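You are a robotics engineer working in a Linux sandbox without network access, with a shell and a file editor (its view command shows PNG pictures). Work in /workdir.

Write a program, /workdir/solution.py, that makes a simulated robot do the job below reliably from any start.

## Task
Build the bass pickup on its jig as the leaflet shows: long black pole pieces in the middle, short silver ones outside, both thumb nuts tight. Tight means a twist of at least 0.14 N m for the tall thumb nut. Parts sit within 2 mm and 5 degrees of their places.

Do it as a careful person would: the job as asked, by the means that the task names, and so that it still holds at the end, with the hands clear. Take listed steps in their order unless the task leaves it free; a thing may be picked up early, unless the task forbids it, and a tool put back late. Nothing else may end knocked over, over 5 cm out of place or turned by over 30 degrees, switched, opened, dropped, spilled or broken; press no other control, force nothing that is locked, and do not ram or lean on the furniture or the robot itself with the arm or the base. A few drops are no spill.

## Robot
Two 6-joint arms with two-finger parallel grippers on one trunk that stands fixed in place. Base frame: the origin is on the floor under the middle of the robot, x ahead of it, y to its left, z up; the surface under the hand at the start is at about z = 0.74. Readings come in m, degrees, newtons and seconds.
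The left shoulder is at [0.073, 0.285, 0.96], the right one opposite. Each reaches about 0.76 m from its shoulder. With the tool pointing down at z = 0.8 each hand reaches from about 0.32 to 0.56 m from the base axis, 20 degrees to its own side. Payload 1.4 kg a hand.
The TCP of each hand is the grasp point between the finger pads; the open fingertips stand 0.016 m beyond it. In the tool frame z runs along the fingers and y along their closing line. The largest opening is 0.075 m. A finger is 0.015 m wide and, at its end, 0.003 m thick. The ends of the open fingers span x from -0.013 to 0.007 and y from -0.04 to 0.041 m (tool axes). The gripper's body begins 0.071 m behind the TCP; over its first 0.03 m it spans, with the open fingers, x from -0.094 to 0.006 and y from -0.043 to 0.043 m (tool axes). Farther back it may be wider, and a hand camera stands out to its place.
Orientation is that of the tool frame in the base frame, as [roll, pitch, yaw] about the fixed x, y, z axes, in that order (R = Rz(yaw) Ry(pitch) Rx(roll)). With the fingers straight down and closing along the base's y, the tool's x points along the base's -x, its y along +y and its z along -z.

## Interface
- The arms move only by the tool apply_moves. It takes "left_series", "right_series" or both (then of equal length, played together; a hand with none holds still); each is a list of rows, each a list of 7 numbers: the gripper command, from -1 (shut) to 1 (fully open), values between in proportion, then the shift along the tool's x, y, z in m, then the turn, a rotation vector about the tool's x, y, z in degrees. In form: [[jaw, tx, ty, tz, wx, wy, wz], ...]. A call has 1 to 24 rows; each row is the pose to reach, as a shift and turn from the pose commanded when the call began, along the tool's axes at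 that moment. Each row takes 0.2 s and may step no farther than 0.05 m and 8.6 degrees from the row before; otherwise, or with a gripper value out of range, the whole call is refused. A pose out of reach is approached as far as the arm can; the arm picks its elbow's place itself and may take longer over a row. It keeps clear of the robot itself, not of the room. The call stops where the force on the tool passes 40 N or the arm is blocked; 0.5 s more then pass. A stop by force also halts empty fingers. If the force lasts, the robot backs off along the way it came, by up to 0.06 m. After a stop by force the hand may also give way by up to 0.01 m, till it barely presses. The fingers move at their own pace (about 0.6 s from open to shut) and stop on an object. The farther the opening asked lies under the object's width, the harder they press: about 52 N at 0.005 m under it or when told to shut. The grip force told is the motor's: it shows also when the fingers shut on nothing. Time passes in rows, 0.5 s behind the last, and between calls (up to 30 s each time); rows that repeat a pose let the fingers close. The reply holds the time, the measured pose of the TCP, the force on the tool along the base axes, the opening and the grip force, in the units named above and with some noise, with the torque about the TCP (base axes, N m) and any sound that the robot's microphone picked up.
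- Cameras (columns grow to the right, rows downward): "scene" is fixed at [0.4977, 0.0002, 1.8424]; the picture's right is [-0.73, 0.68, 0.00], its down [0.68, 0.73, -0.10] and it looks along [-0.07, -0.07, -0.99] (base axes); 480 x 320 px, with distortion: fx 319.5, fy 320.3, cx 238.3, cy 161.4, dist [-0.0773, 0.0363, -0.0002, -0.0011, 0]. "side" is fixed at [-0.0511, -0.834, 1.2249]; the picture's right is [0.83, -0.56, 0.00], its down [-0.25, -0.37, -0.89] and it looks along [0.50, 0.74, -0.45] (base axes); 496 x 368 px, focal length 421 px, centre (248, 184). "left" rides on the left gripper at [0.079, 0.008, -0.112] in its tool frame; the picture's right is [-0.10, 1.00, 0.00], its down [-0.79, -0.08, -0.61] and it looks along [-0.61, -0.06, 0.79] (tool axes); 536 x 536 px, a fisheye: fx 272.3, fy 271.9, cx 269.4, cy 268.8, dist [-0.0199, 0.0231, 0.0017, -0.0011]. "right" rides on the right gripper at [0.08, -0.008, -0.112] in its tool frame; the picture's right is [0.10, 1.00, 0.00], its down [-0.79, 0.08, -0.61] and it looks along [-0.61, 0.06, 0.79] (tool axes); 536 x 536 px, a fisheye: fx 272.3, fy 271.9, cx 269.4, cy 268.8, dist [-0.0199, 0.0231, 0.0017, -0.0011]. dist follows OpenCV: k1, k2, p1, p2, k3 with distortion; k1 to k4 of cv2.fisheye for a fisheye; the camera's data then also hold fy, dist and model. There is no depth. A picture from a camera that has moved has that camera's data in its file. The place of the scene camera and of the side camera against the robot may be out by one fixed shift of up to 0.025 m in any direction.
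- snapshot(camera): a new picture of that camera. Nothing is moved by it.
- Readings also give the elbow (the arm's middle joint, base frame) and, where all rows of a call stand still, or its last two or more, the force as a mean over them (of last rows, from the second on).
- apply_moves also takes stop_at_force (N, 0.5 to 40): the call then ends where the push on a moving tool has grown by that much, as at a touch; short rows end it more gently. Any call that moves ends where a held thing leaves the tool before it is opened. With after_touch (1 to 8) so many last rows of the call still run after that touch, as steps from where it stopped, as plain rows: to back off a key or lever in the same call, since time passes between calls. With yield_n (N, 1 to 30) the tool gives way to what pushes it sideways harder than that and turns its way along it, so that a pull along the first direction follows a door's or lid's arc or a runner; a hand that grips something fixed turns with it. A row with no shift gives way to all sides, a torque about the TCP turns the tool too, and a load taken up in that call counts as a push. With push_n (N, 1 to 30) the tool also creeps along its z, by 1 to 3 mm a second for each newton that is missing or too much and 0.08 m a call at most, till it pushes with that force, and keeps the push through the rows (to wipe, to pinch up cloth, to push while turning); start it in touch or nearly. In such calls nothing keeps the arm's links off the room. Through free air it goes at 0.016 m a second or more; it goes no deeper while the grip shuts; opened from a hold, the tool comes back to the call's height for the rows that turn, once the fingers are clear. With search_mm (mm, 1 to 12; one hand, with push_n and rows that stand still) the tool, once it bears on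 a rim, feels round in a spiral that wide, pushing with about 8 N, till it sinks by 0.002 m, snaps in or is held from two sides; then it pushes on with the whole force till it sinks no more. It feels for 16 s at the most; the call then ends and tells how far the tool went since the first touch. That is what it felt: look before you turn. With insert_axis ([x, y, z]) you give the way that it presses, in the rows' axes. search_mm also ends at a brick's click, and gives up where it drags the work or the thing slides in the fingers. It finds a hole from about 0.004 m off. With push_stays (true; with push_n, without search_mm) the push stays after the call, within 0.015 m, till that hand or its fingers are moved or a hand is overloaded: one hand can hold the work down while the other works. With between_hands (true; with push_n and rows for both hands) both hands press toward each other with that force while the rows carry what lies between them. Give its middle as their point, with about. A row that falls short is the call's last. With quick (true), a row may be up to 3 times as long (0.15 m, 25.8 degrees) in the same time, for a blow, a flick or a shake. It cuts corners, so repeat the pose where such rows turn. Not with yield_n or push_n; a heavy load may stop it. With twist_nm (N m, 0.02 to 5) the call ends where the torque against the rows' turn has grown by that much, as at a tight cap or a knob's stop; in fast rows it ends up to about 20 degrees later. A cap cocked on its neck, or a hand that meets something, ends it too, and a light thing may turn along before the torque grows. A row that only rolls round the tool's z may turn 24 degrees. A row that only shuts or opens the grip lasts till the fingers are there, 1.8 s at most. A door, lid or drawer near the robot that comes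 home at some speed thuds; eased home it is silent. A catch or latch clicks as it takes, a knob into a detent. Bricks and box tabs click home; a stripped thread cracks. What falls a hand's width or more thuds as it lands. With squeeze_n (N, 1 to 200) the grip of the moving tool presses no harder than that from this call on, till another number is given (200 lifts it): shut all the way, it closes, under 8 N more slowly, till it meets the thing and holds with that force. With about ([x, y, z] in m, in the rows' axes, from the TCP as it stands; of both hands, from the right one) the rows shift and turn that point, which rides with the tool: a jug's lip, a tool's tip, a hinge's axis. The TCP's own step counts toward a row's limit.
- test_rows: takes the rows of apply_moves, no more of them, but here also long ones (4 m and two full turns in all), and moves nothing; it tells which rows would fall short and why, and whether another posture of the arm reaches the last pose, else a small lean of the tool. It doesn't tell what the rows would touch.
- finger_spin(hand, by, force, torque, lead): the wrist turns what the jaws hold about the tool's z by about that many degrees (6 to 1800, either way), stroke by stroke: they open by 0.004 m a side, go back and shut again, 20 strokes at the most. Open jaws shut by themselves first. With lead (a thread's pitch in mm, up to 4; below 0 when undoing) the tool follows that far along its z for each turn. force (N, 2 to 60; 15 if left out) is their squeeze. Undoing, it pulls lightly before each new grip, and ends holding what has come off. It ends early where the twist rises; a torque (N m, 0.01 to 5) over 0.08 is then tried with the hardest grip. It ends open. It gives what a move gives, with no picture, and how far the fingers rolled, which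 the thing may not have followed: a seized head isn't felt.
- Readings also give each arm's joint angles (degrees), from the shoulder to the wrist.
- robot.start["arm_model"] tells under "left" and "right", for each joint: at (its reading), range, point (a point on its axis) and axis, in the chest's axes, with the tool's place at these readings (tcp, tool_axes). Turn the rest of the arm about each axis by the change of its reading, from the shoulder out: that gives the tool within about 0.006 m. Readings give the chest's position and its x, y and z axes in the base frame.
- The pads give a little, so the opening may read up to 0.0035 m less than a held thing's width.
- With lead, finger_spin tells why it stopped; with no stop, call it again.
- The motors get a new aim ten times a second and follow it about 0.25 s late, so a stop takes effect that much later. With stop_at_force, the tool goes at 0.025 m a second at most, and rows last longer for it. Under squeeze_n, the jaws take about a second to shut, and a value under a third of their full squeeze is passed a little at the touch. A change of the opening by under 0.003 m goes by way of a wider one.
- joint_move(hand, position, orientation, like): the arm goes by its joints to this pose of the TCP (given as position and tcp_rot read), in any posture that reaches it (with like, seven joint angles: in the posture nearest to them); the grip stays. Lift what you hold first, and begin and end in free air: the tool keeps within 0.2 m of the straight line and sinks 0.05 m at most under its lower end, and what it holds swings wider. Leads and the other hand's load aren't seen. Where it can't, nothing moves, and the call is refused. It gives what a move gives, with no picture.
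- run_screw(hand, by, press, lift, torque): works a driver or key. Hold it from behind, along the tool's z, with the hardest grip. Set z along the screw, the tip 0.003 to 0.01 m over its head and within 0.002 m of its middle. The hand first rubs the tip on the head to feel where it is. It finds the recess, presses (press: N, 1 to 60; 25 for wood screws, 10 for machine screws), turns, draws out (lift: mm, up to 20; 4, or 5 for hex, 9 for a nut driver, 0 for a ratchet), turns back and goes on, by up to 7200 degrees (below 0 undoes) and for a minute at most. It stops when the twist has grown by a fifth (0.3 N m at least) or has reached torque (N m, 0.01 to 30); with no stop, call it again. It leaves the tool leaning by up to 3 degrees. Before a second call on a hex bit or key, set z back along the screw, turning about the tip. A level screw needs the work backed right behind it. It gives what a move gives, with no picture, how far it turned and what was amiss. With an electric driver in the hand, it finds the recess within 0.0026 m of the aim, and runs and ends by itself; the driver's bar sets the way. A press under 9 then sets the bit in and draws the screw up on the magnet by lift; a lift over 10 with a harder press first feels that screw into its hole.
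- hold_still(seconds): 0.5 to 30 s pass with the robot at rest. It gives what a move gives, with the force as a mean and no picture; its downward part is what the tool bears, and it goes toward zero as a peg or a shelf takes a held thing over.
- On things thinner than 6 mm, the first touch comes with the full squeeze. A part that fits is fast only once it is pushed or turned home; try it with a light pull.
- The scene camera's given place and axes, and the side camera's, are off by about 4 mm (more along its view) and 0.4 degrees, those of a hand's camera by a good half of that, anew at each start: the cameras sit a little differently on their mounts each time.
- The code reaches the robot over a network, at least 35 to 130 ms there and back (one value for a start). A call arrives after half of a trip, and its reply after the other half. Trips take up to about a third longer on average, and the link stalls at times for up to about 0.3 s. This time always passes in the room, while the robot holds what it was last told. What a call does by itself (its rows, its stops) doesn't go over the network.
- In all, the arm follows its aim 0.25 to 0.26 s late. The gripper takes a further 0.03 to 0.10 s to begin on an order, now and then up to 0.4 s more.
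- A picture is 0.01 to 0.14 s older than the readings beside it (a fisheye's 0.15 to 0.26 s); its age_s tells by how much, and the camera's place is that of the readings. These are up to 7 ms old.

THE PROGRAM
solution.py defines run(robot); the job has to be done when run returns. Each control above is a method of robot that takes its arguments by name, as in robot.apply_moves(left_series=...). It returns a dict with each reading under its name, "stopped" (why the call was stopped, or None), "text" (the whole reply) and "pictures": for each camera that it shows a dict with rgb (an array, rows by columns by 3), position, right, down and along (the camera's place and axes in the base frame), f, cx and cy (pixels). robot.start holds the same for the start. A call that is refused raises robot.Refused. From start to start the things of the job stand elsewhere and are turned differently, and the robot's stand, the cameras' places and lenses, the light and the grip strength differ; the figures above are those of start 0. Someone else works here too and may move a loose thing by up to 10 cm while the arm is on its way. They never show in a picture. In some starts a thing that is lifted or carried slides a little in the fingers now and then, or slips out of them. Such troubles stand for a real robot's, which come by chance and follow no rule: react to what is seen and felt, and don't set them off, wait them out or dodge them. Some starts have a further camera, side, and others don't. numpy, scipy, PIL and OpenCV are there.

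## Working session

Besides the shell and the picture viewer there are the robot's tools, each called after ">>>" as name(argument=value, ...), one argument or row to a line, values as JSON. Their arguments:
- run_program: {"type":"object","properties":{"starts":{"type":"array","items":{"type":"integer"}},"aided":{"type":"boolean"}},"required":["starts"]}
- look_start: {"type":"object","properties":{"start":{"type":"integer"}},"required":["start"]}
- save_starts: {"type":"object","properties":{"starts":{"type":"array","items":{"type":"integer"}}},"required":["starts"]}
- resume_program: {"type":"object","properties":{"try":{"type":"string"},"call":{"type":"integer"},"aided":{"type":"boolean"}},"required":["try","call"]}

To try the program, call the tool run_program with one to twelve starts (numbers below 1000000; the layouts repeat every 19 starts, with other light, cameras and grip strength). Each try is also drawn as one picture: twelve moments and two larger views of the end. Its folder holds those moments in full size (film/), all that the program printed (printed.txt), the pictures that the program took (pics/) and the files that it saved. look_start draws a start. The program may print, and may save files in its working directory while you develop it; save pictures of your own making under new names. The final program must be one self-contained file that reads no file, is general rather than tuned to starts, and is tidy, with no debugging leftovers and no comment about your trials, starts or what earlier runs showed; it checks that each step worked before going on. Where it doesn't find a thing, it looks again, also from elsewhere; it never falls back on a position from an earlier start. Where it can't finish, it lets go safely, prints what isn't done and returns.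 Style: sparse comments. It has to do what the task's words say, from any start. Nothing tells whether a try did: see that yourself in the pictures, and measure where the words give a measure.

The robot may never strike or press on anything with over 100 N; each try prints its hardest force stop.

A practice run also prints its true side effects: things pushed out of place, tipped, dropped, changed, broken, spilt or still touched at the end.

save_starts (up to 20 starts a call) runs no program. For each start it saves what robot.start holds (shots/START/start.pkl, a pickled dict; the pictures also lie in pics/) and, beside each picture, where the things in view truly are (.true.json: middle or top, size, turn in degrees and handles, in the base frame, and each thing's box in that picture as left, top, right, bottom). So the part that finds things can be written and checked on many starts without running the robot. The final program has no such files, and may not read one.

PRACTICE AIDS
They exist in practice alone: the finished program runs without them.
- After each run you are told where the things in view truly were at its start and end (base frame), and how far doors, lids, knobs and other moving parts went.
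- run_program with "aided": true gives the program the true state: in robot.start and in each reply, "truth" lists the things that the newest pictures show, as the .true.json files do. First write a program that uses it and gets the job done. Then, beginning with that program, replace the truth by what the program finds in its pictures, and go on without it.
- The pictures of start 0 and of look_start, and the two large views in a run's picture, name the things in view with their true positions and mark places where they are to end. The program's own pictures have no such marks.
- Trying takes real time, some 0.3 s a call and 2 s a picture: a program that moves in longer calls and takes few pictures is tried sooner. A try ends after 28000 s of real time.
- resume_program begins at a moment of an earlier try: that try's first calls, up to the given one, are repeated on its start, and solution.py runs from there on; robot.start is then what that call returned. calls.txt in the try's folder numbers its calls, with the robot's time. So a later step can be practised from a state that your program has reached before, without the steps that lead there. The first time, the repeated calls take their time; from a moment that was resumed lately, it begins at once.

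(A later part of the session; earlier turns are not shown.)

```bash
cd /workdir; cat src/g_find.py dev/aid.py dev/x4.py
```

```text
# ---------------------------------------------------------------- finding things

BENCH = (0.17, 0.80, -0.62, 0.68)
BEHIND = (0.62, 0.90, -0.5, 0.5)
GRID = (np.mgrid[:90, :90][::-1].reshape(2, -1).T + 0.5) / 90
SLID = spread(4, 0.2, 0.2, 5)
TIPPED = spread(4, 7, 9, 5)
LEANING = ("plate", "bar", "coil", "shell")

# How many there are, the least quality of a find, and bounds on its brightness and warmth against the table's.
Looks = collections.namedtuple("Looks", "count least bright warm")
ANY = (-9, 9)
LOOKS = {"tray": Looks(1, 0.42, (-1.2, -0.15), (0.08, 9)),
         "rack": Looks(1, 0.42, (-1.2, -0.15), (0.08, 9)),
         "shell": Looks(1, 0.5, (-0.55, 9), (-0.15, 0.55)),
         "plate": Looks(1, 0.46, ANY, ANY),
         "coil": Looks(2, 0.46, (-9, -0.3), (-0.2, 0.4)),
         "spacer": Looks(2, 0.44, (-0.15, 9), (0.0, 0.65)),
         "nut": Looks(2, 0.45, ANY, (0.15, 9)),
         "bar": Looks(1, 0.45, (-0.8, -0.1), (-0.15, 0.1)),
         "long pole": Looks(4, 0.42, (-9, -0.4), (-9, 0.25)),
         "short pole": Looks(4, 0.33, (-0.4, 9), (-9, 0.2))}
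HOLDERS = {"spacer": "tray", "long pole": "rack", "short pole": "rack"}


def level_cov(T, xy, z, tilt, yaw):
    """A spread along the room's axes, for a frame that may lie on its side."""
    A = np.kron(np.eye(2), T[:3, :3].T)
    return A @ spread(xy, z, tilt, yaw) @ A.T


def around(point, radius):
    return point[0] - radius, point[0] + radius, point[1] - radius, point[1] + radius


def clear_part(view):
    """A mask of the picture without the hand."""
    rows, cols = view.rgb.shape[:2]
    uv = GRID * (cols, rows)
    jaws, T = view.screens[0]
    hidden = jaws.blocks(apply(inv(T), view.rays(uv) * 0.3), inv(T)[:3, 3], 2 * MM)
    mask = (view.within(uv, 8) & ~hidden).reshape(90, 90).astype(np.float32)
    return cv2.resize(cv2.erode(mask, np.ones((2, 2))), (cols, rows))


def clearness(view, shape, T):
    """How well the picture shows a shape at T."""
    seen = inv(view.camera().T) @ T
    eye = inv(seen)[:3, 3]
    share = len(Outline(view, shape, seen, view.screens).p) / max(1, len(shape.edges(eye)[0]))
    steep = (view.camera().T[2, 3] - T[2, 3]) / norm(eye)
    return (share > (0.2 if shape.radius > 0.2 else 0.45)) * share * steep * (0.25 / max(norm(eye), 0.2)) ** 2


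class Finder:
    """Looks for things in a set of pictures."""

    def __init__(self, world, views):
        self.world, self.views, self.doubts = world, views, []
        self.masks = [clear_part(view) for view in views]
        for thing in world.things:
            self.explain(thing)

    def explain(self, thing):
        """The edges of a known thing count for no other."""
        for view, mask in zip(self.views, self.masks):
            T = inv(view.camera().T) @ thing.T
            if thing.kind == "leaflet":
                rays = apply(inv(T), view.rays(GRID * mask.shape[::-1]) * 0.8)
                clear = ~thing.shape.blocks(rays, inv(T)[:3, 3], 6 * MM)
                mask *= cv2.resize(clear.reshape(90, 90).astype(np.float32), mask.shape[::-1]) ** 2
            for u, v in view.lens(apply(T, Outline(view, thing.shape, T).p)):
                cv2.circle(mask, (int(u + 0.5), int(v + 0.5)), 2, 0, -1)

    def weights(self, shape, T):
        return np.array([clearness(view, shape, T) for view in self.views])

    def settle(self, kind, pose, cov):
        """Adds a thing near the pose and fits it to the best pictures. Gives it and its mean quality."""
        thing = self.world.add(kind, pose, cov)
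        weights = self.weights(thing.shape, thing.T)
        order = [k for k in np.argsort(-weights)[:4] if weights[k] > max(0.05, 0.15 * weights.max())]
        quality = [self.world.observe(self.views[k], thing) for k in order]
        return thing, np.dot(quality, weights[order]) / (weights[order].sum() + 0.05)

    def rate(self, kind, pose, cov):
        with self.world.supposing():
            thing, quality = self.settle(kind, pose, cov)
            taken = any(overlap(thing, other) for other in self.world.things if other is not thing)
            quality *= 0.85 ** sum(kind == k and norm(thing.centre - p) < 0.008 for k, p in self.world.refuted)
            rests = apply(thing.T, thing.shape.rims[:, :3])[:, 2].min() > TABLE - 0.005 and abs(
                tilt_of(thing.T) - tilt_of(pose.T)) < 32
            return quality * (not taken and rests and self.coloured(thing)), kind, pose, cov

    def coloured(self, thing):
        return all(low < value < high for value, (low, high) in zip(self.colour(thing), LOOKS[thing.kind][2:]))

    def colour(self, thing):
        """The brightness of its top against the table's, and how much warmer it is."""
        slab = max(thing.shape.slabs, key=lambda s: s.half.prod() * (s.z1 + 0.01))
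        xy = slab.at + slab.half * np.array(list(itertools.product((-0.5, -0.2, 0.2, 0.5), repeat=2)))
        points = apply(thing.T, np.c_[xy, np.full(len(xy), slab.z1)]) if tilt_of(thing.T) < 45 else apply(
            thing.T, np.c_[xy / 2, np.linspace(0.2, 0.8, len(xy)) * slab.z1])
        a = np.linspace(0, 2 * np.pi, 40)
        ring = np.vstack([np.c_[thing.centre[:2] + (thing.shape.radius + r) * np.c_[np.cos(a), np.sin(a)], 0 * a + TABLE]
                          for r in (0.02, 0.05, 0.09)])
        found, weights = [], self.weights(thing.shape, thing.T)
        for k in np.argsort(-weights)[:3]:
            view = self.views[k]
            own, table = (view.lens(apply(inv(view.camera().T), p))[None] for p in (points, ring))
            own, table = np.median(view.sample(own)[0], 0), view.sample(table)[0][view.sample(table, self.masks[k])[0] > 0.5]
            if weights[k] > 0.05 and len(table) > 9:
                table = table[np.argsort(np.ptp(table, axis=1) / (table.mean(1) + 1) - table.mean(1) / 500)[:len(table) // 2]]
                ratio = np.log((own.clip(0) + 8) / (np.median(table, 0) + 8))
                found.append((ratio.mean(), ratio[0] - ratio[2]))
        return np.median(found, 0) if found else np.zeros(2)

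    def accept(self, options):
        quality, kind, *best = max(options, key=lambda option: option[0], default=(0, "nut"))
        if quality > LOOKS[kind].least:
            thing, _ = self.settle(kind, *best)
            self.explain(thing)
            for holder in self.world.all(HOLDERS.get(kind)):
                if holder.shape.slabs[0].distance(apply(inv(holder.T), thing.centre)[:2], holes=False) < 0:
                    thing.put(thing.pose, 0.0, holder)
            trace("  found", thing, quality, *self.colour(thing))
            return thing

    def missing(self, kind):
        return LOOKS[kind].count - len(self.world.all(kind))

    def search(self, kind, box):
        options, least = [], LOOKS[kind].least
        for template in TEMPLATES[kind]:
            for _, T in template.spots(self.views, self.masks, box, self.missing(kind) + 3):
                options.append(self.rate(kind, known(T), level_cov(T, 3, 0.2, 0.2, 3)))
                if kind in LEANING and options[-1][0] < 0.6:
                    leaning = self.rate(kind, known(raised(T, 7)), spread(6, 7, 12, 5))
                    options[-1] = leaning if leaning[0] > options[-1][0] + 0.06 else options[-1]
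                if sum(option[0] > least + 0.12 for option in options) >= self.missing(kind):
                    break
        while self.missing(kind) and self.accept(options):
            options = [self.rate(*option[1:]) if option[0] > least else option for option in options if self.missing(kind)]
        self.doubts += [(quality, kind, pose.T[:3, 3]) for quality, kind, pose, _ in options if quality > 0.2]

    def brighter(self, T, inside, outside):
        """How surely the points inside are whiter than those outside."""
        total = count = 0
        for view, mask in zip(self.views, self.masks):
            uv = view.lens(apply(inv(view.camera().T) @ T, np.stack([inside, outside])))
            weight = (view.sample(uv, mask, cv2.INTER_LINEAR) * view.within(uv)).prod(0)
            white = np.log(view.sample(uv, how=cv2.INTER_LINEAR).min(-1) + 8)
            total, count = total + np.tanh((white[0] - white[1]) / 0.15) @ weight, count + weight.sum()
        return total / (count + 10)

    def search_leaflet(self):
        """Its foot gives a line, and its white margins the place along that."""
        ends = [np.array([(end * x, y, 0) for y in range(-130, 131, 10)]) * MM for end in (1, -1) for x in (205, 216)]
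        options = []
        for _, T in TEMPLATES["leaflet"][0].spots(self.views, self.masks, BEHIND, 3):
            with self.world.supposing():
                T = self.settle("leaflet", known(T), level_cov(T, 20, 1, 1, 3))[0].T
            options += [T @ place(x) for x in range(-200, 201, 5)]
        T = max(options, key=lambda T: self.brighter(T, *ends[:2]) + self.brighter(T, *ends[2:]))
        self.explain(self.world.add("leaflet", known(T), spread(3, 3, 1, 1)))

    def search_holders(self):
        for rack, hole in itertools.product(self.world.all("rack"), RACK_HOLES):
            self.accept([self.rate(kind, rack.pose @ place(*hole, 5), spread(0.5, 0.2, 1, 0.1))
                         for kind in ("long pole", "short pole") if self.missing(kind)])
        for tray, x in itertools.product(self.world.all("tray"), (32.5, -32.5)):
            if self.missing("spacer"):
                self.accept([self.rate("spacer", tray.pose @ place(x, 63.6, 14), spread(1.5, 0.3, 0.5, 2))])

    def search_all(self, box=BENCH):
        for kind in LOOKS:
            if kind in ("spacer", "long pole", "short pole"):
                self.search_holders()
            if self.missing(kind):
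                self.search(kind, box)


def overlap(a, b):
    """Whether the first thing lies where the second is."""
    high = a.shape.high
    p = apply(inv(b.T) @ a.T, np.array([(x, 0, z) for x in (-0.6, 0, 0.6) for z in (0.3, 0.7)]) * high)
    holes = b.kind == "rack"
    inside = [(s.distance(p[:, :2], holes) < 0) & (p[:, 2] > s.z0) & (p[:, 2] < s.z1) for s in b.shape.slabs]
    return np.any(inside, 0).mean() > 0.4


# ================================================================ development harness
import os, pickle, time, io, traceback
np.set_printoptions(precision=2, suppress=True, linewidth=170)
CALLS = [0]; T0 = time.time(); LAST = {}; NPIC = [0]; RECORD = [False]; QUIET = [False]; LIMIT = [6, 4200]
def trace(*a):
    with open('dbg.txt', 'a') as f:
        print('%4d' % CALLS[0], *[round(float(x), 2) if isinstance(x, float) else x for x in a], file=f)
Arm.__repr__ = lambda s: s.name
Grip.__repr__ = lambda g: '<%s w%.0f@%d p%.0f y%.0f o%.0f c%.1f>' % (g.arm.name, g.hold.style.width, g.hold.style.at[0], np.arcsin(-g.hold.G[2, 0]) / DEG, yaw_of(g.like), g.opening * 1e3, g.cost)
Thing.__repr__ = lambda t: '%s(%.0f,%.0f,%.1f,%.0f,%.1f)' % (t.kind, *(t.T[:2, 3] * 1e3), (t.T[2, 3] - TABLE) * 1e3, yaw_of(t.T), tilt_of(t.T))
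class Spy:
    def __init__(s, robot): s.r = robot; s.start = robot.start; s.Refused = robot.Refused
    def __getattr__(s, name):
        if name.startswith('__'): raise AttributeError(name)
        f = getattr(s.r, name)
        def call(**k):
            if time.time() - T0 > LIMIT[1]: raise SystemError('too long')
            r = f(**k); CALLS[0] += 1
            if RECORD[0]: os.makedirs('rec', exist_ok=True); pickle.dump((name, r), open('rec/%04d.pkl' % CALLS[0], 'wb'))
            if name == 'snapshot':
                flush(); LAST['truth'] = r.get('truth'); LAST['cam'] = k['camera']; LAST['call'] = CALLS[0]
            else:
                LAST['reply'] = r
                ex = [l for l in r['text'].split('\n') if not l.startswith(('left_', 'right_', 'chest', 'time_s', 'left joints', 'right joints'))]
                if ex or r['stopped']: trace('  !', name, r['stopped'], ex)
            return r
        return call
DRAW = []
def flush():
    if not DRAW: return
    os.makedirs('ov', exist_ok=True)
    view = DRAW[0][0]
    pickle.dump(([(kind, view.lens(apply(m.pose, m.outline.p)).astype(np.float32), getattr(m.outline, 'weight', np.zeros(len(m.outline.p))).astype(np.float16), m.quality) for _, kind, m in DRAW],
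                 cv2.imencode('.jpg', view.rgb.astype(np.uint8), [1, 95])[1]), open('ov/%04d.pkl' % LAST.get('call', 0), 'wb'))
    trace('   see', LAST.get('call'), LAST.get('cam')[0], ' '.join(LAST.pop('notes', [])))
    DRAW.clear()
_match, _observe = World.match, World.observe
def match(s, view, thing, *a, **k):
    r = _match(s, view, thing, *a, **k); LAST.setdefault('m', []).append(r); return r
def observe(s, view, thing, *a, **k):
    LAST['m'] = []; q = _observe(s, view, thing, *a, **k)
    if LAST['m'] and not QUIET[0]:
        i = int(np.argmin([abs(m[2].quality - q) for m in LAST['m']])); seen, _, m = LAST['m'][i]
        d = untwist(inv(seen.T) @ m.pose) / UNITS
        DRAW.append((view, thing.kind, m)); LAST.setdefault('notes', []).append('%s%s:%.2f(%.1f,%.1f)' % (thing.kind.replace(' ', ''), '*' * i, q, norm(d[:3]), norm(d[3:])))
    return q
World.match, World.observe = match, observe
_trace = trace
def trace(*a):
    if DRAW and a[0] != '   see': flush()
    _trace(*a)
    if a[0] == 'MISHAP':
        LIMIT[0] -= 1
        if LIMIT[0] < 0: raise SystemError('too many mishaps')
class Pick(pickle.Pickler):
    def persistent_id(s, o):
        if isinstance(o, Spy): return ('robot',)
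        if isinstance(o, type) and globals().get(o.__name__) is o: return ('g', o.__name__)
        if isinstance(o, Shape): return ('shape', [k for k, v in SHAPES.items() if v is o][0])
        if isinstance(o, Seat): return ('seat', [i for i, x in enumerate(SEATS) if x is o][0])
        if isinstance(o, View): return ('none',)
def checkpoint(*state):
    os.makedirs('ck', exist_ok=True)
    for a in state[0].arms: a.reply = {k: v for k, v in a.reply.items() if k not in ('pictures', 'truth', 'arm_model')}
    with open('ck/%04d.pkl' % CALLS[0], 'wb') as f: Pick(f).dump(state)
    trace('checkpoint')
def restore(robot, run, call):
    class U(pickle.Unpickler):
        def persistent_load(s, p): return {'robot': lambda: robot, 'g': lambda: globals()[p[1]], 'shape': lambda: SHAPES[p[1]], 'seat': lambda: SEATS[p[1]], 'none': lambda: None}[p[0]]()
    CALLS[0] = call
    return U(open('/workdir/runs/%s/ck/%04d.pkl' % (run, call), 'rb')).load()
KINDS = {'pickup base plate': 'plate', 'ferrite bar': 'bar', 'maple spacer': 'spacer', 'pickup coil': 'coil', 'short pole piece': 'short pole', 'long pole piece': 'long pole',
         'pickup shell': 'shell', 'tall thumb nut': 'nut', 'pickup parts board': 'tray', 'pole piece rack': 'rack'}
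_search_at = Bench.search_at
def search_at(s, point, kind):
    q = QUIET[0]; trace('search_at', point, kind); QUIET[0] = True; _search_at(s, point, kind); QUIET[0] = q
Bench.search_at = search_at
def logline(*v):
    with open('moves.txt', 'a') as f: print(*['%.3f' % x if not isinstance(x, str) else x for x in np.hstack(v[1:]).tolist()], v[0], file=f)
_nudge, _go = Arm.nudge, Arm.go
def nudge(s, change):
    q, d, b = s.q.copy(), s.drag(np.sign(change), s.extra), s.error[12:18].copy(); _nudge(s, change)
    logline('nudge', CALLS[0], s.side, bool(s.held), q, s.sent - q, d, s.q - q, change)
def go(s, *frames, **k):
    q = s.q.copy(); goals = [s.angles(T) for T in frames]; last = goals[-1] - (goals[-2] if len(goals) > 1 else q); d = s.drag(np.sign(last) * (np.abs(last) > .3))
    _go(s, *frames, **k); logline('go', CALLS[0], s.side, k.get('speed', 1), q, s.sent - q, d, s.q - q, last)
Arm.nudge, Arm.go = nudge, go
def start_number(): return int(os.getcwd().split('start')[-1].split('_')[0])
def keep_layout(job):
    if 'fake' not in os.getcwd(): pickle.dump([(t.kind, t.T) for t in job.world.things], open('layout.pkl', 'wb'))
def guarded(f):
    def run(robot):
        try: f(Spy(robot))
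        except Exception: trace(traceback.format_exc()); print(traceback.format_exc()[-600:])
        flush(); trace('cpu', time.process_time(), 'real', time.time() - T0)
    return run
def probe(job, arm, tool, high):
    if start_number() % 2: return
    arm.settle(tool(high, 0.5), (1.5, 1.5, 1.2, 3, 3, 9), 2); arm.play([arm.sent] * 4, 0.0); y0 = yaw_of(arm.T)
    for a in range(2, 31, 2):
        q = arm.angles(tool(high - a, 0)); r = arm.send([q] * 3)
        trace('probe', a, wrap(y0 - yaw_of(arm.T)), q - arm.q, arm.reply[arm.name + '_moment'], arm.width * 1e3)
        if r: break
    arm.play([arm.q] * 4, 0.036)
Job.probe = probe
@guarded
def run(robot):
    job = Job(robot); QUIET[0] = True
    job.survey(); QUIET[0] = False; trace('surveyed', job.world.things); keep_layout(job)
    for i, seat in enumerate(SEATS):
        checkpoint(job, i); job.fill(seat); trace('DONE', i, seat.kind)
    for arm in job.arms: job.park(arm)
```

```bash
cd /workdir/runs; ls -d 021*; grep -v "   see" 021_start6/dbg.txt | grep -E "MISHAP|DONE|way|sits|found|search_at|width|surveyed" | cut -c1-220 | head -120
```

```text
021_start0
021_start13
021_start15
021_start17
021_start2
021_start3
021_start6
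021_start8
  30   found tray(517,304,0.1,96,0.3) 0.61 -0.52918667 0.34244183
  30   found rack(327,-69,0.3,92,0.0) 0.53 -0.38079083 0.18663198
  30   found shell(538,-175,0.0,58,0.2) 0.73 -0.07863095 0.26725462
  30   found plate(336,252,0.0,141,0.1) 0.71 0.14439604 0.64526486
  30   found coil(516,428,0.1,151,0.1) 0.6 -1.0608989 0.0372566
  30   found coil(643,478,0.0,22,0.1) 0.49 -1.1929134 0.095947385
  30   found long pole(344,-83,5.4,92,0.3) 0.71 -0.57775164 0.0034236908
  30   found short pole(310,-84,5.3,92,0.9) 0.56 0.49460876 -0.2018033
  30   found short pole(344,-53,5.2,92,0.2) 0.45 0.51255006 -0.19503051
  30   found long pole(309,-54,5.4,92,0.2) 0.72 -0.51455283 -0.091813445
  30   found short pole(345,-113,5.2,92,0.8) 0.5 0.52984256 -0.17512172
  30   found long pole(311,-114,5.3,92,0.5) 0.61 -0.85554576 -0.111779094
  30   found long pole(343,-23,5.5,92,0.6) 0.62 -1.3859602 -0.080711365
  30   found short pole(308,-24,5.4,92,0.2) 0.5 -0.0694603 0.015754413
  30   found spacer(450,330,14.0,96,0.3) 0.71 0.3163792 0.24779844
  30   found spacer(457,265,13.7,96,0.4) 0.73 0.25819 0.35715976
  30   found nut(477,-48,0.0,0,0.0) 0.7 -0.18661855 0.8412133
  30   found nut(292,-206,-0.0,0,0.1) 0.54 0.18921922 0.6983453
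  30   found bar(351,84,-0.1,75,0.1) 0.51 -0.24185486 -0.037209317
  30 surveyed [jig(450,120,-0.9,90,0.1), leaflet(708,146,132.9,-95,68.4), tray(517,304,-0.1,96,0.1), rack(327,-69,0.4,92,0.1), shell(538,-175,0.0,58,0.3), plate(337,252,0.1,141,0.1), coil(516,428,0.1,151,0.1), coil(643,4
  30 way plate(337,252,0.1,141,0.1) <left w34@39 p5 y180 o48 c0.0> <left w34@39 p5 y0 o48 c0.0> False
  41 width 33.7
  63 sits plate [0.63 0.65] [-0.17  0.58  0.82] [-0.12  0.71  1.35]
  63 DONE 0 plate
  64 way spacer(451,330,14.0,96,0.3) <left w8@0 p5 y0 o22 c0.0> <left w8@0 p5 y180 o22 c0.5> False
  76 width 7.0
  98 sits spacer [0.75 0.75] [-0.72  0.28  0.88] [-0.62  0.41  1.75]
  98 DONE 1 spacer
  99 way spacer(458,265,13.9,96,0.3) <left w8@0 p10 y180 o22 c0.0> <left w8@0 p10 y180 o22 c0.5> False
 110 width 6.6
 127 sits spacer [0.79 0.8 ] [ 0.28 -0.48  0.14] [ 0.42 -0.06  0.83]
 127 DONE 2 spacer
 128 way bar(351,84,-0.1,75,0.1) <left w21@0 p5 y180 o35 c0.0> <left w21@0 p5 y180 o35 c0.4> False
 138 width 19.7
 191 sits bar [0.59 0.68] [ 0.27  0.33 -1.56] [ 0.29  0.39 -1.34]
 191 DONE 3 bar
 192 way coil(516,428,0.1,151,0.1) <left w21@0 p15 y180 o35 c0.2> <left w21@0 p15 y180 o35 c0.2> False
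 201 width 20.1
 227 sits coil [0.7 0.7] [0.29 0.   0.1 ] [0.38 0.07 0.74]
 227 DONE 4 coil
 228 way coil(643,478,0.0,22,0.2) <left w21@0 p40 y0 o35 c1.5> <left w21@0 p40 y180 o26 c1.4> False
 238 width 20.0
 258 sits coil [0.73 0.73] [-0.37 -0.69  0.68] [-0.35 -0.58  0.81]
 258 DONE 5 coil
 259 way long pole(310,-54,5.5,92,0.2) <left w10@0 p5 y105 o24 c0.0> <left w10@0 p5 y135 o24 c0.0> False
 270 width 8.1
 286 sits long pole [0.42 0.19] [-0. -0. -0.] [-0.  0.  0.]
 286 DONE 6 long pole
 286 way long pole(343,-23,5.7,92,0.6) <left w10@0 p5 y120 o24 c0.0> <left w10@0 p5 y-30 o24 c0.1> False
 295 width 7.9
 298 MISHAP stopped in row 17 (left hand): the held thing left the tool
 298 way long pole(344,-81,5.6,91,0.3) <left w10@0 p0 y105 o24 c0.2> <left w10@0 p0 y-30 o24 c0.1> False
 311 width 8.1
 330 sits long pole [0.42 0.59] [ 0.39 -2.37 -2.32] [ 0.5   0.2  -1.36]
 330 DONE 7 long pole
 330 way long pole(310,-110,5.5,93,0.5) <left w10@0 p15 y-150 o24 c0.2> <left w10@0 p15 y-165 o24 c0.1> False
 351 width 8.0
 377 sits long pole [0.45 0.55] [-3.16 -0.04 -4.88] [-1.78  0.12 -4.39]
 377 DONE 8 long pole
 377 search_at [0.36 0.07 0.84] long pole
 381   found long pole(389,22,4.8,-46,90.0) 0.49 -0.8328725 -0.09331104
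 381 way long pole(389,22,4.8,-46,90.0) <left w10@0 p-40 y180 o24 c1.7> <left w10@0 p-40 y-15 o24 c2.0> False
 391 width 7.9
 425 sits long pole [0.56 0.59] [0.24 0.28 0.4 ] [0.37 0.44 0.47]
 425 DONE 9 long pole
 425 way short pole(301,-11,5.6,92,0.1) <left w10@0 p5 y-90 o24 c0.0> <left w10@0 p5 y-15 o24 c0.1> False
 435 width 7.9
 449 sits short pole [0.45 0.75] [-3.61  0.42  5.22] [-1.38  0.54  6.14]
 453 sits short pole [0.49 0.66] [-0.14 -0.37 -0.7 ] [2.58 0.3  0.47]
 453 DONE 10 short pole
 453 way short pole(338,-40,5.5,92,0.2) <left w10@0 p5 y-45 o24 c0.0> <left w10@0 p5 y-15 o24 c0.1> False
 462 width 7.9
 476 sits short pole [0.72 0.76] [-0.83  0.02  1.16] [-0.42  0.15  1.32]
 476 DONE 11 short pole
 476 way short pole(302,-69,5.5,92,0.8) <left w10@0 p5 y105 o24 c0.0> <left w10@0 p5 y150 o24 c0.0> False
 487 width 8.0
 501 sits short pole [0.7  0.77] [-1.19 -0.53  2.02] [-0.7  -0.07  2.28]
 501 DONE 12 short pole
 501 way short pole(338,-95,5.4,94,0.9) <left w10@0 p15 y-150 o24 c0.3> <left w10@0 p15 y-30 o24 c0.2> False
 510 width 7.8
 526 sits short pole [0.6  0.66] [-1.82  0.32  1.95] [-0.69  0.84  2.44]
 526 DONE 13 short pole
 526 way shell(538,-175,-0.0,58,0.2) <right w59@0 p40 y0 o73 c1.0> <right w59@0 p40 y0 o73 c1.8> False
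 542 width 58.3
 703 MISHAP the shell does not go into its seat
 712 way shell(333,125,-0.1,90,0.2) <left w59@0 p5 y180 o73 c0.0> <left w59@0 p5 y180 o73 c0.0> False
 724 width 58.3
 877 MISHAP the shell does not go into its seat
 885 way shell(335,122,0.2,-90,0.1) <left w59@0 p5 y0 o73 c0.0> <left w59@0 p5 y180 o73 c0.0> False
 896 width 58.4
 926 sits shell [0.21 0.74] [-0.01 -0.06  9.26] [ 0.16  0.02 10.16]
 930 sits shell [0.21 0.76] [ 0.01 -0.28  9.41] [ 0.2  -0.11 10.17]
 930 MISHAP the shell is not in its seat
 930 way shell(450,120,30.9,-90,0.4) <left w59@0 p5 y0 o73 c0.0> <left w59@0 p5 y180 o73 c0.0> False
 942 width 58.0
 966 sits shell [0.18 0.66] [-0.31 -0.42  4.29] [ 0.43  1.71 11.92]
 970 sits shell [0.17 0.77] [-0.27 -0.51  4.24] [ 0.54  1.75 12.  ]
 970 MISHAP the shell is not in its seat
 970 way shell(449,120,29.3,-90,5.2) <left w59@0 p10 y0 o73 c0.2> <left w59@0 p10 y180 o73 c0.0> False
 980 width 58.3
1004 sits shell [0.21 0.72] [-0.73 -0.34  1.74] [ 1.13  2.04 13.35]
1008 sits shell [0.19 0.77] [-0.71 -0.43  2.14] [ 1.14  2.01 13.51]
1008 MISHAP the shell is not in its seat
1008 way shell(449,121,29.0,-90,6.4) <left w59@0 p-5 y180 o73 c0.1> <left w59@0 p-5 y0 o73 c0.1> False
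1030 width 58.4
    checkpoint(job, i); job.fill(seat); trace('DONE', i, seat.kind)
    self.release(arm, way.put.opening)
```

```bash
cd /workdir/runs; grep -v "   see" 021_start8/dbg.txt | grep -E "MISHAP|DONE|way|sits|found|search_at|width|surveyed|  !" | cut -c1-330 | head -70; cat ../dev/ov.py
```

```text
  31   found tray(592,198,0.1,92,0.5) 0.63 -0.71415305 0.48305005
  31   found rack(524,-251,0.3,125,0.1) 0.65 -0.7126506 0.38492203
  31   found shell(395,-104,0.5,1,0.0) 0.73 -0.10150472 0.08643776
  31   found plate(310,168,0.1,93,0.1) 0.73 0.33374164 -0.14593938
  31   found coil(342,97,0.1,39,0.1) 0.67 -0.762664 0.15160084
  31   found coil(740,238,-0.1,84,0.2) 0.57 -1.1774467 0.10387075
  31   found long pole(547,-253,4.8,125,0.5) 0.61 -1.3904705 0.015865803
  31   found short pole(519,-272,4.8,125,0.9) 0.62 0.13321213 0.013235152
  31   found short pole(530,-228,4.9,125,0.4) 0.48 0.09802699 0.0076438487
  31   found long pole(502,-248,4.8,125,0.1) 0.65 -1.2433614 -0.049158096
  31   found short pole(564,-277,5.0,125,0.6) 0.48 0.06474322 0.028305918
  31   found long pole(536,-297,4.8,125,0.4) 0.64 -1.322472 -0.011265397
  31   found short pole(485,-223,4.9,125,0.6) 0.63 0.1707307 0.008956924
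  31   found spacer(528,229,14.1,92,0.1) 0.66 0.23977013 0.20459911
  31   found spacer(530,164,14.3,92,0.3) 0.71 0.23285381 0.27906442
  31   found nut(623,-304,-0.1,0,0.1) 0.76 -0.46786284 0.93642324
  31   found nut(531,-433,-0.1,0,0.0) 0.73 -0.09048399 0.41919577
  31 search_at [ 0.18 -0.3   0.75] bar
  35 search_at [ 0.18 -0.33  0.75] bar
  39 search_at [ 0.52 -0.25  0.75] long pole
  43 surveyed [jig(550,-29,-0.9,90,0.1), leaflet(796,-102,130.6,-79,69.7), tray(592,199,-0.1,92,0.2), rack(525,-251,0.2,125,0.1), shell(395,-104,0.4,1,0.1), plate(310,168,0.0,93,0.1), coil(342,97,0.1,39,0.1), coil(740,238,-0.1,84,0.2), long pole(547,-253,5.0,125,0.4), short pole(519,-272,5.0,125,0.9), short pole(530,-228,5.1,125
  43 way plate(310,168,0.0,93,0.1) <left w34@39 p-20 y0 o48 c0.5> <left w34@39 p-20 y0 o48 c2.5> False
  58 width 33.6
  78 sits plate [0.51 0.53] [ 0.27 -0.64 -0.15] [ 0.52 -0.56  1.53]
  78 DONE 0 plate
  79 way spacer(528,229,14.1,92,0.1) <left w8@0 p30 y180 o22 c0.6> <left w8@0 p30 y180 o22 c1.6> False
  89 width 6.8
 104 sits spacer [0.68 0.73] [-1.13  0.02  0.44] [-1.07  0.44  1.37]
 104 DONE 1 spacer
 105 way spacer(531,163,14.2,92,0.4) <left w8@0 p40 y180 o22 c1.1> <left w8@0 p40 y180 o22 c2.8> False
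 117 width 6.8
 144 sits spacer [0.72 0.68] [ 0.82 -0.14 -0.42] [ 0.88  0.06 -0.04]
 144 DONE 2 spacer
 145 search_at [0.31 0.17 0.75] bar
 149   found long pole(213,167,4.7,89,90.0) 0.45 -0.7026167 0.06295204
 149 search_at [ 0.18 -0.14  0.74] bar
 153 search_at [0.29 0.17 0.74] bar
 157 search_at [0.47 0.17 0.74] bar
 161 search_at [0.29 0.   0.74] bar
 165   found bar(334,86,20.7,38,9.2) 0.6 -0.51364124 0.007860392
 165 way bar(334,86,20.7,38,9.2) <left w21@0 p45 y0 o35 c1.7> <left w21@0 p45 y180 o35 c3.0> False
 169 MISHAP the bar has moved
 170 way bar(340,95,9.0,39,7.4) <left w21@0 p45 y0 o35 c1.3> <left w21@0 p45 y180 o35 c3.0> False
 181 width 19.7
 487 MISHAP the bar does not go into its seat
 490 MISHAP the bar has left the fingers
 491   ! apply_moves stopped in row 1 (left hand): the held thing left the tool; the commanded pose is now the measured one ['stopped in row 1 (left hand): the held thing left the tool; the commanded pose is now the measured one']
 491 MISHAP stopped in row 1 (left hand): the held thing left the tool
 492 search_at [0.46 0.02 0.78] bar
 496   found bar(457,15,7.4,94,5.6) 0.53 -0.74979436 0.025550097
 496 way bar(457,15,7.4,94,5.6) <left w21@0 p45 y180 o35 c1.3> <left w21@0 p45 y180 o35 c3.0> False
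 505 width 19.9
 529 sits bar [0.44 0.38] [-4.41 -3.03  0.98] [-2.4   0.33  8.38]
 529 DONE 3 bar
 530 way coil(343,98,0.2,39,0.1) <left w21@0 p50 y0 o35 c1.6> <left w21@0 p50 y180 o35 c3.4> False
 532 MISHAP the coil is not where it was
 533 way coil(740,237,-0.1,84,0.2) <left w47@0 p50 y180 o54 c3.9> <left w47@0 p50 y180 o54 c2.3> (array([0.56, 0.35]), np.float64(150.0))
 543 width 46.6
 553 way coil(559,351,0.0,-31,0.1) <left w21@0 p50 y0 o35 c1.6> <left w21@0 p50 y180 o35 c3.4> False
 562 width 20.0
 721 MISHAP the coil does not go into its seat
 729 way coil(456,22,0.1,-91,0.1) <left w21@0 p50 y0 o35 c1.6> <left w21@0 p50 y180 o35 c3.3> False
 738 width 20.0
 915 MISHAP the coil does not go into its seat
    checkpoint(job, i); job.fill(seat); trace('DONE', i, seat.kind)
    trace("MISHAP", mishap)
# python3 ov.py RUN call call ... [-z zoom] [-b x0,y0,x1,y1] [-n]
import sys,pickle,glob,cv2,numpy as np
from base import grid,save
a=sys.argv[1:];run=glob.glob('/workdir/runs/'+a.pop(0)+'*')[0];k=2.5;box=None;marks=True;cols=3
while '-z' in a:i=a.index('-z');k=float(a[i+1]);del a[i:i+2]
while '-c' in a:i=a.index('-c');cols=int(a[i+1]);del a[i:i+2]
while '-b' in a:i=a.index('-b');box=list(map(int,a[i+1].split(',')));del a[i:i+2]
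if '-n' in a:a.remove('-n');marks=False
import os
if os.path.exists('../v/a.png'): os.remove('../v/a.png')
ims=[]
for c in a:
    c=str(max(n for n in [int(f[-8:-4]) for f in glob.glob(run+'/ov/*.pkl')] if n<=int(c)))
    L,j=pickle.load(open(f'{run}/ov/{int(c):04d}.pkl','rb'));im=cv2.imdecode(j,1)
    x0,y0,x1,y1=box or (165,135,375,315)
    im=cv2.resize((255*(im[y0:y1,x0:x1]/255)**.75).astype(np.uint8),None,fx=k,fy=k,interpolation=cv2.INTER_CUBIC)
    for kind,p,w,q in L if marks else []:
        for (u,v),ww in zip(p,w): cv2.circle(im,(int(((u-x0+.5)*k-.5)*16),int(((v-y0+.5)*k-.5)*16)),9,(0,255,0) if ww>.3 else (255,0,0),-1,cv2.LINE_AA,4)
    cv2.putText(im,c+' '+' '.join('%s%.2f'%(l[0][:2],l[3]) for l in L),(4,14),0,.45,(255,255,0),1,cv2.LINE_AA);ims.append(im)
save('../v/a.png',grid(ims,min(cols,len(ims))))
```

```bash
cd /workdir/runs; ls 021_start6 021_start6/film | head -40; sed -n '/^ 381 way/,/^ 425 DONE/p' 021_start6/dbg.txt | cut -c1-230 | head -90
```

```text
021_start6:
calls.txt
ck
dbg.txt
film
film.png
layout.pkl
moves.txt
ov
pics
printed.txt
solution.py

021_start6/film:
00_0s.png
01_42s.png
02_109s.png
03_177s.png
04_247s.png
05_344s.png
06_474s.png
07_657s.png
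08_854s.png
09_1053s.png
10_1229s.png
11_1383s.png
 381 way long pole(389,22,4.8,-46,90.0) <left w10@0 p-40 y180 o24 c1.7> <left w10@0 p-40 y-15 o24 c2.0> False
 385    see 383 l jig:0.65(1.1,0.3) rack:0.63(5.6,1.8) longpole:0.42(0.4,0.3)
 388    see 385 l jig:0.58(0.7,0.1) rack:0.64(0.3,0.0) longpole*:0.60(1.7,2.9)
 390    see 388 l jig:0.50(1.3,0.2) rack:0.64(0.8,0.0) longpole:0.59(0.7,0.2)
 390    see 390 l jig:0.53(0.8,0.1) rack:0.53(1.1,0.1) longpole:0.58(0.5,0.2)
 390 grasp [ 0.59  1.2  -0.23  0.16  0.65  0.12]
 391 width 7.9
 395    see 393 l longpole:0.75(0.4,0.7)
 397    see 395 l jig:0.76(1.7,0.2) plate:0.45(0.1,0.0) coil:0.58(0.1,0.0) coil:0.56(0.1,0.0) longpole:0.37(0.1,0.1)
 397    see 397 l jig:0.74(0.6,0.1) plate:0.46(0.1,0.0) coil:0.59(0.2,0.0) coil:0.57(0.1,0.0) longpole**:0.76(8.8,7.2)
 397 aim [-8.02  1.04 -4.88  0.26  7.03 -0.81] [12.57  2.39  3.91  0.42 -7.65  0.09]
 399    see 399 l jig:0.79(0.7,0.1) plate:0.47(0.2,0.0) coil:0.58(0.1,0.0) coil:0.47(0.1,0.0) longpole*:0.74(2.3,0.6)
 399 aim [-0.95 -0.27  4.81 -0.18 -0.09 -2.04] [ 2.21 -3.36 -0.13 -0.47 -0.03  0.23]
 401    see 401 l jig:0.77(2.0,0.2) plate:0.52(0.2,0.0) coil:0.60(0.2,0.0) coil:0.52(0.2,0.0) longpole**:0.79(1.1,2.6)
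 401 aim [ 1.33 -3.1   6.97 -1.04  1.98 -1.62] [-1.3  -0.25 -1.03 -0.02 -2.4   0.18]
 403    see 403 l jig:0.81(0.5,0.1) plate:0.58(0.2,0.0) coil:0.61(0.1,0.0) coil:0.53(0.1,0.0) longpole:0.62(0.9,1.0)
 403 aim [-1.25 -0.65  4.    0.07  0.97 -2.62] [ 2.57 -2.09  0.21 -0.57 -1.18  0.29]
 405    see 405 l jig:0.78(0.2,0.0) plate:0.54(0.2,0.0) coil:0.64(0.1,0.0) coil:0.62(0.2,0.0) longpole*:0.77(0.4,1.8)
 405 aim [ 0.83 -1.45  3.7  -0.15 -1.78 -2.86] [-0.95 -0.51  0.34 -0.34  1.88  0.32]
 407    see 407 l jig:0.77(0.0,0.1) plate:0.42(0.1,0.0) coil:0.65(0.1,0.0) coil:0.63(0.1,0.0) longpole:0.56(0.9,0.5)
 407 tap [-1.21  3.73 -7.51  1.25 -1.35 -2.7 ] False
 409    see 409 l jig:0.80(0.2,0.1) plate:0.54(0.2,0.0) coil:0.60(0.1,0.0) coil:0.65(0.2,0.0) longpole**:0.78(3.0,2.4)
 409 aim [-1.71 -2.65 -0.41 -2.8  -0.21 -2.24] [2.81 4.75 2.05 2.38 0.25 0.25]
 411    see 411 l jig:0.74(0.3,0.1) plate:0.56(0.2,0.0) coil:0.59(0.1,0.0) coil:0.52(0.1,0.0) longpole:0.82(0.5,0.2)
 411 aim [-2.12 -0.53  2.56 -0.56 -0.14  0.23] [ 3.83 -1.16  0.81  0.14  0.09 -0.03]
 413    see 413 l jig:0.76(2.3,0.3) plate:0.58(0.2,0.0) coil:0.59(0.1,0.0) coil:0.59(0.1,0.0) longpole:0.80(0.2,0.3)
 413 aim [ 2.11 -3.05  4.28 -0.73 -0.14  1.45] [-2.99  1.72  0.09  0.06  0.04 -0.16]
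 415    see 415 l jig:0.75(2.0,0.3) plate:0.55(0.2,0.0) coil:0.60(0.0,0.0) coil:0.55(0.1,0.0) longpole*:0.84(0.3,0.4)
 415 aim [-3.53 -2.68  6.62 -1.07  0.34  0.09] [ 6.62 -0.67 -0.88  0.05 -0.54 -0.01]
 417    see 417 l jig:0.78(0.2,0.0) plate:0.55(0.2,0.0) coil:0.56(0.0,0.0) coil:0.60(0.1,0.0) longpole*:0.89(1.1,2.1)
 417 aim [ 1.25 -1.89  4.58 -1.09 -3.01 -0.46] [-1.58 -0.44 -0.03  0.33  3.23  0.05]
 419    see 419 l jig:0.76(1.4,0.2) plate:0.46(0.2,0.0) coil:0.53(0.1,0.0) coil:0.59(0.1,0.0) longpole:0.78(0.4,0.4)
 419 aim [ 0.08 -1.62  3.54 -0.71 -0.24  0.93] [ 0.3  -0.11  0.4   0.14  0.17 -0.1 ]
 421    see 421 l jig:0.77(0.4,0.1) plate:0.41(0.1,0.0) coil:0.61(0.1,0.0) coil:0.56(0.1,0.0) longpole:0.73(0.1,0.1)
 421 tap [-0.63  2.68 -5.65  0.49  0.07  0.77] True
 422 lowered [-1.28 -0.67  7.59 -0.09  0.58 -0.09]
 425    see 425 l jig:0.72(0.4,0.1) plate:0.50(0.2,0.0) coil:0.58(0.1,0.0) coil:0.50(0.1,0.0) longpole:0.56(0.5,0.0) longpole:0.59(0.6,0.4)
 425 sits long pole [0.56 0.59] [0.24 0.28 0.4 ] [0.37 0.44 0.47]
 425    see 425 l longpole:0.55(0.4,0.0)
 425 DONE 9 long pole
```

```bash
cd /workdir/dev; python3 ov.py 021_start6 390 394 400 415 425 449 -z 2.2
```

```text
(no output)
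```

View /workdir/v/a.png

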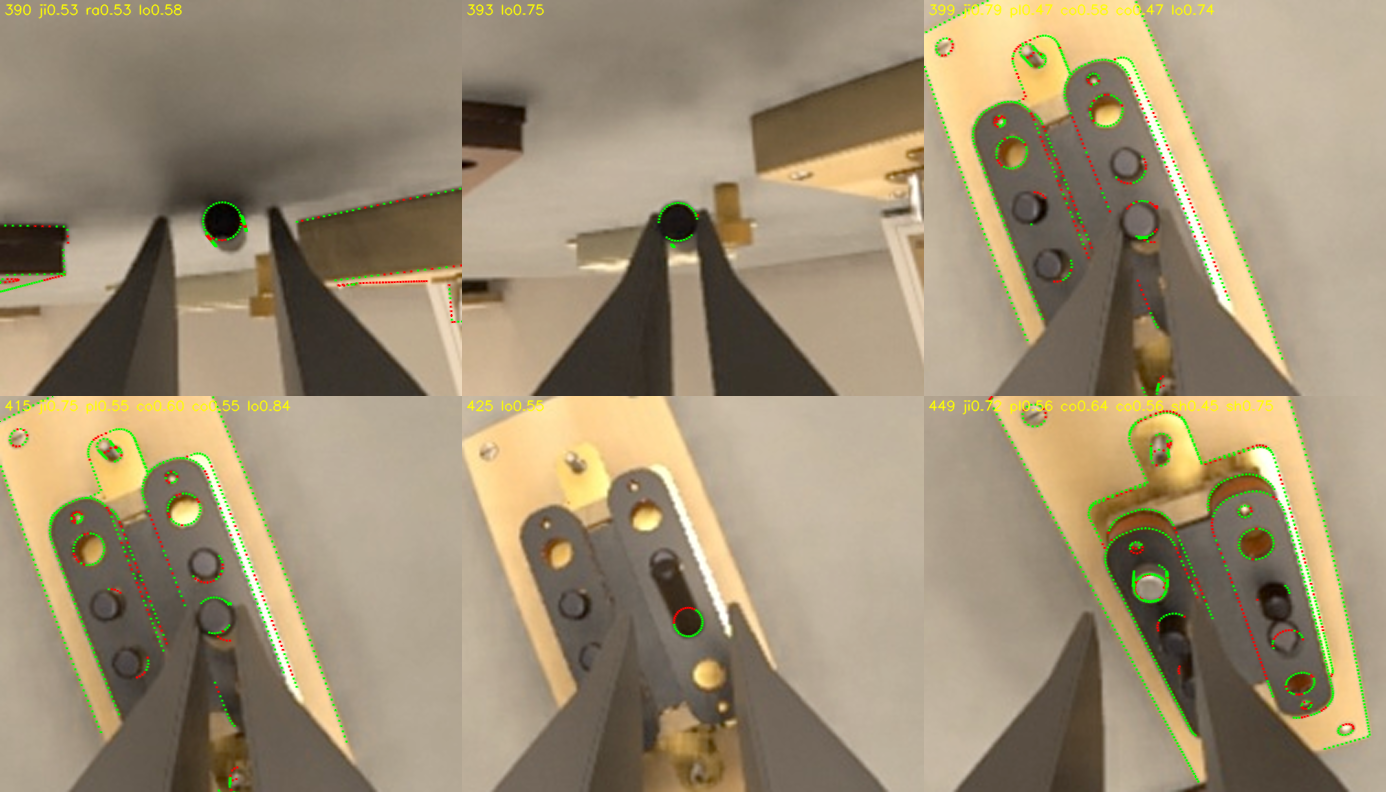

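```bash
cd /workdir/runs; for d in 021_start*; do echo $d $(tail -1 $d/dbg.txt) pics $(grep -c snapshot $d/calls.txt); done; nproc; free -g | head -2; tail -3 021_start2/calls.txt | cut -c1-200; grep -v "   see" 021_start13/dbg.txt | grep -E "MISHAP|DONE|way|tap" | cut -c1-170 | sed -n '30,75p'
```

```text
021_start0 615 cpu 168.89 real 1387.44 pics 175
021_start13 1040 cpu 201.11 real 4019.06 pics 321
021_start15 818 cpu 171.21 real 2953.55 pics 245
021_start17 461 cpu 174.96 real 1135.14 pics 158
021_start2 865 cpu 167.34 real 4049.87 pics 246
021_start3 295 cpu 101.75 real 822.07 pics 116
021_start6 1051 cpu 320.55 real 4209.29 pics 429
021_start8 915 cpu 336.46 real 3185.46 pics 388
2
               total        used        free      shared  buff/cache   available
Mem:               3           0           3           0           0           3
863 1428.6 s apply_moves
864 1433.1 s apply_moves
865 1434.5 s apply_moves
 379 way long pole(469,-171,5.2,117,0.1) <right w10@0 p30 y180 o24 c0.5> <right w10@0 p30 y-30 o24 c1.1> False
 416 tap [-1.23 -0.18 -5.22  0.45  2.25 -2.41] True
 420 DONE 9 long pole
 420 way short pole(435,-184,5.3,119,0.8) <right w10@0 p30 y-120 o24 c0.5> <right w10@0 p30 y-45 o24 c1.1> False
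 452 tap [-0.76 -0.38 -4.6   0.3   0.75 -0.15] True
 456 DONE 10 short pole
 456 way short pole(476,-195,5.1,118,0.5) <right w10@0 p25 y165 o24 c0.3> <right w10@0 p25 y-45 o24 c0.8> False
 486 tap [ 1.63 -0.33  2.7   0.91 -0.61 -2.84] False
 492 tap [ 1.84 -0.37  3.03  0.85 -0.94 -2.84] False
 506 tap [ 1.62  0.23  3.37  0.9  -1.21 -2.23] False
 516 tap [ 3.08 -0.37  3.4   0.88 -1.53 -2.25] False
 524 tap [ 0.62 -0.56  3.55  0.71 -0.84 -1.94] False
 534 tap [ 0.18  1.27  3.84 -0.04 -0.13  0.46] False
 542 tap [ 2.08 -0.87  3.9  -1.   -0.67  2.73] False
 550 tap [ 2.01 -0.21  3.88 -0.71 -0.58  1.92] False
 560 tap [ 2.55  1.13  3.95 -0.14 -0.48  0.21] False
 574 tap [ 0.87 -1.34  4.13 -1.27 -0.22  2.78] False
 582 tap [ 2.56 -1.19  4.06 -1.1  -0.36  2.23] False
 592 tap [ 0.91  1.26  4.2  -0.23  0.51 -0.09] False
 593 MISHAP the short pole does not go into its seat
 602 way short pole(414,53,-0.0,30,0.0) <left w10@0 p25 y-120 o24 c0.3> <left w10@0 p25 y-150 o24 c0.6> False
 626 tap [-1.13 -0.54 -5.41  0.77  1.15 -2.26] True
 630 DONE 11 short pole
 630 way short pole(401,-132,5.4,116,0.9) <left w10@0 p30 y-165 o24 c0.9> <left w10@0 p30 y-135 o24 c0.5> False
 655 tap [-1.8  -0.67 -4.74 -0.3   1.    0.34] True
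 659 DONE 12 short pole
 659 way short pole(444,-144,5.2,114,0.5) <right w10@0 p35 y0 o24 c0.7> <right w10@0 p35 y-30 o24 c1.2> False
 692 tap [-1.55  0.39 -2.93  0.24  1.63 -0.13] True
 696 DONE 13 short pole
 696 way shell(460,-321,0.1,158,0.1) <right w59@0 p35 y180 o73 c0.7> <right w59@0 p35 y0 o73 c2.0> False
 717 tap [-0.39  1.16 -3.31  0.17  0.26  0.34] True
 721 DONE 14 shell
 722 way nut(364,-227,0.0,0,0.1) <right w20@0 p30 y-15 o34 c0.5> <right w20@0 p30 y-15 o34 c1.1> False
 744 tap [ 0.47 -0.03 -3.55  0.29  0.41 -1.14] True
 832 DONE 15 nut
 832 way nut(551,-131,-0.1,0,0.1) <right w20@0 p45 y-30 o34 c1.3> <right w20@0 p45 y0 o34 c3.0> False
 854 tap [-0.68 -0.32 -3.17 -0.43 -0.58  0.19] True
1038 DONE 16 nut
```

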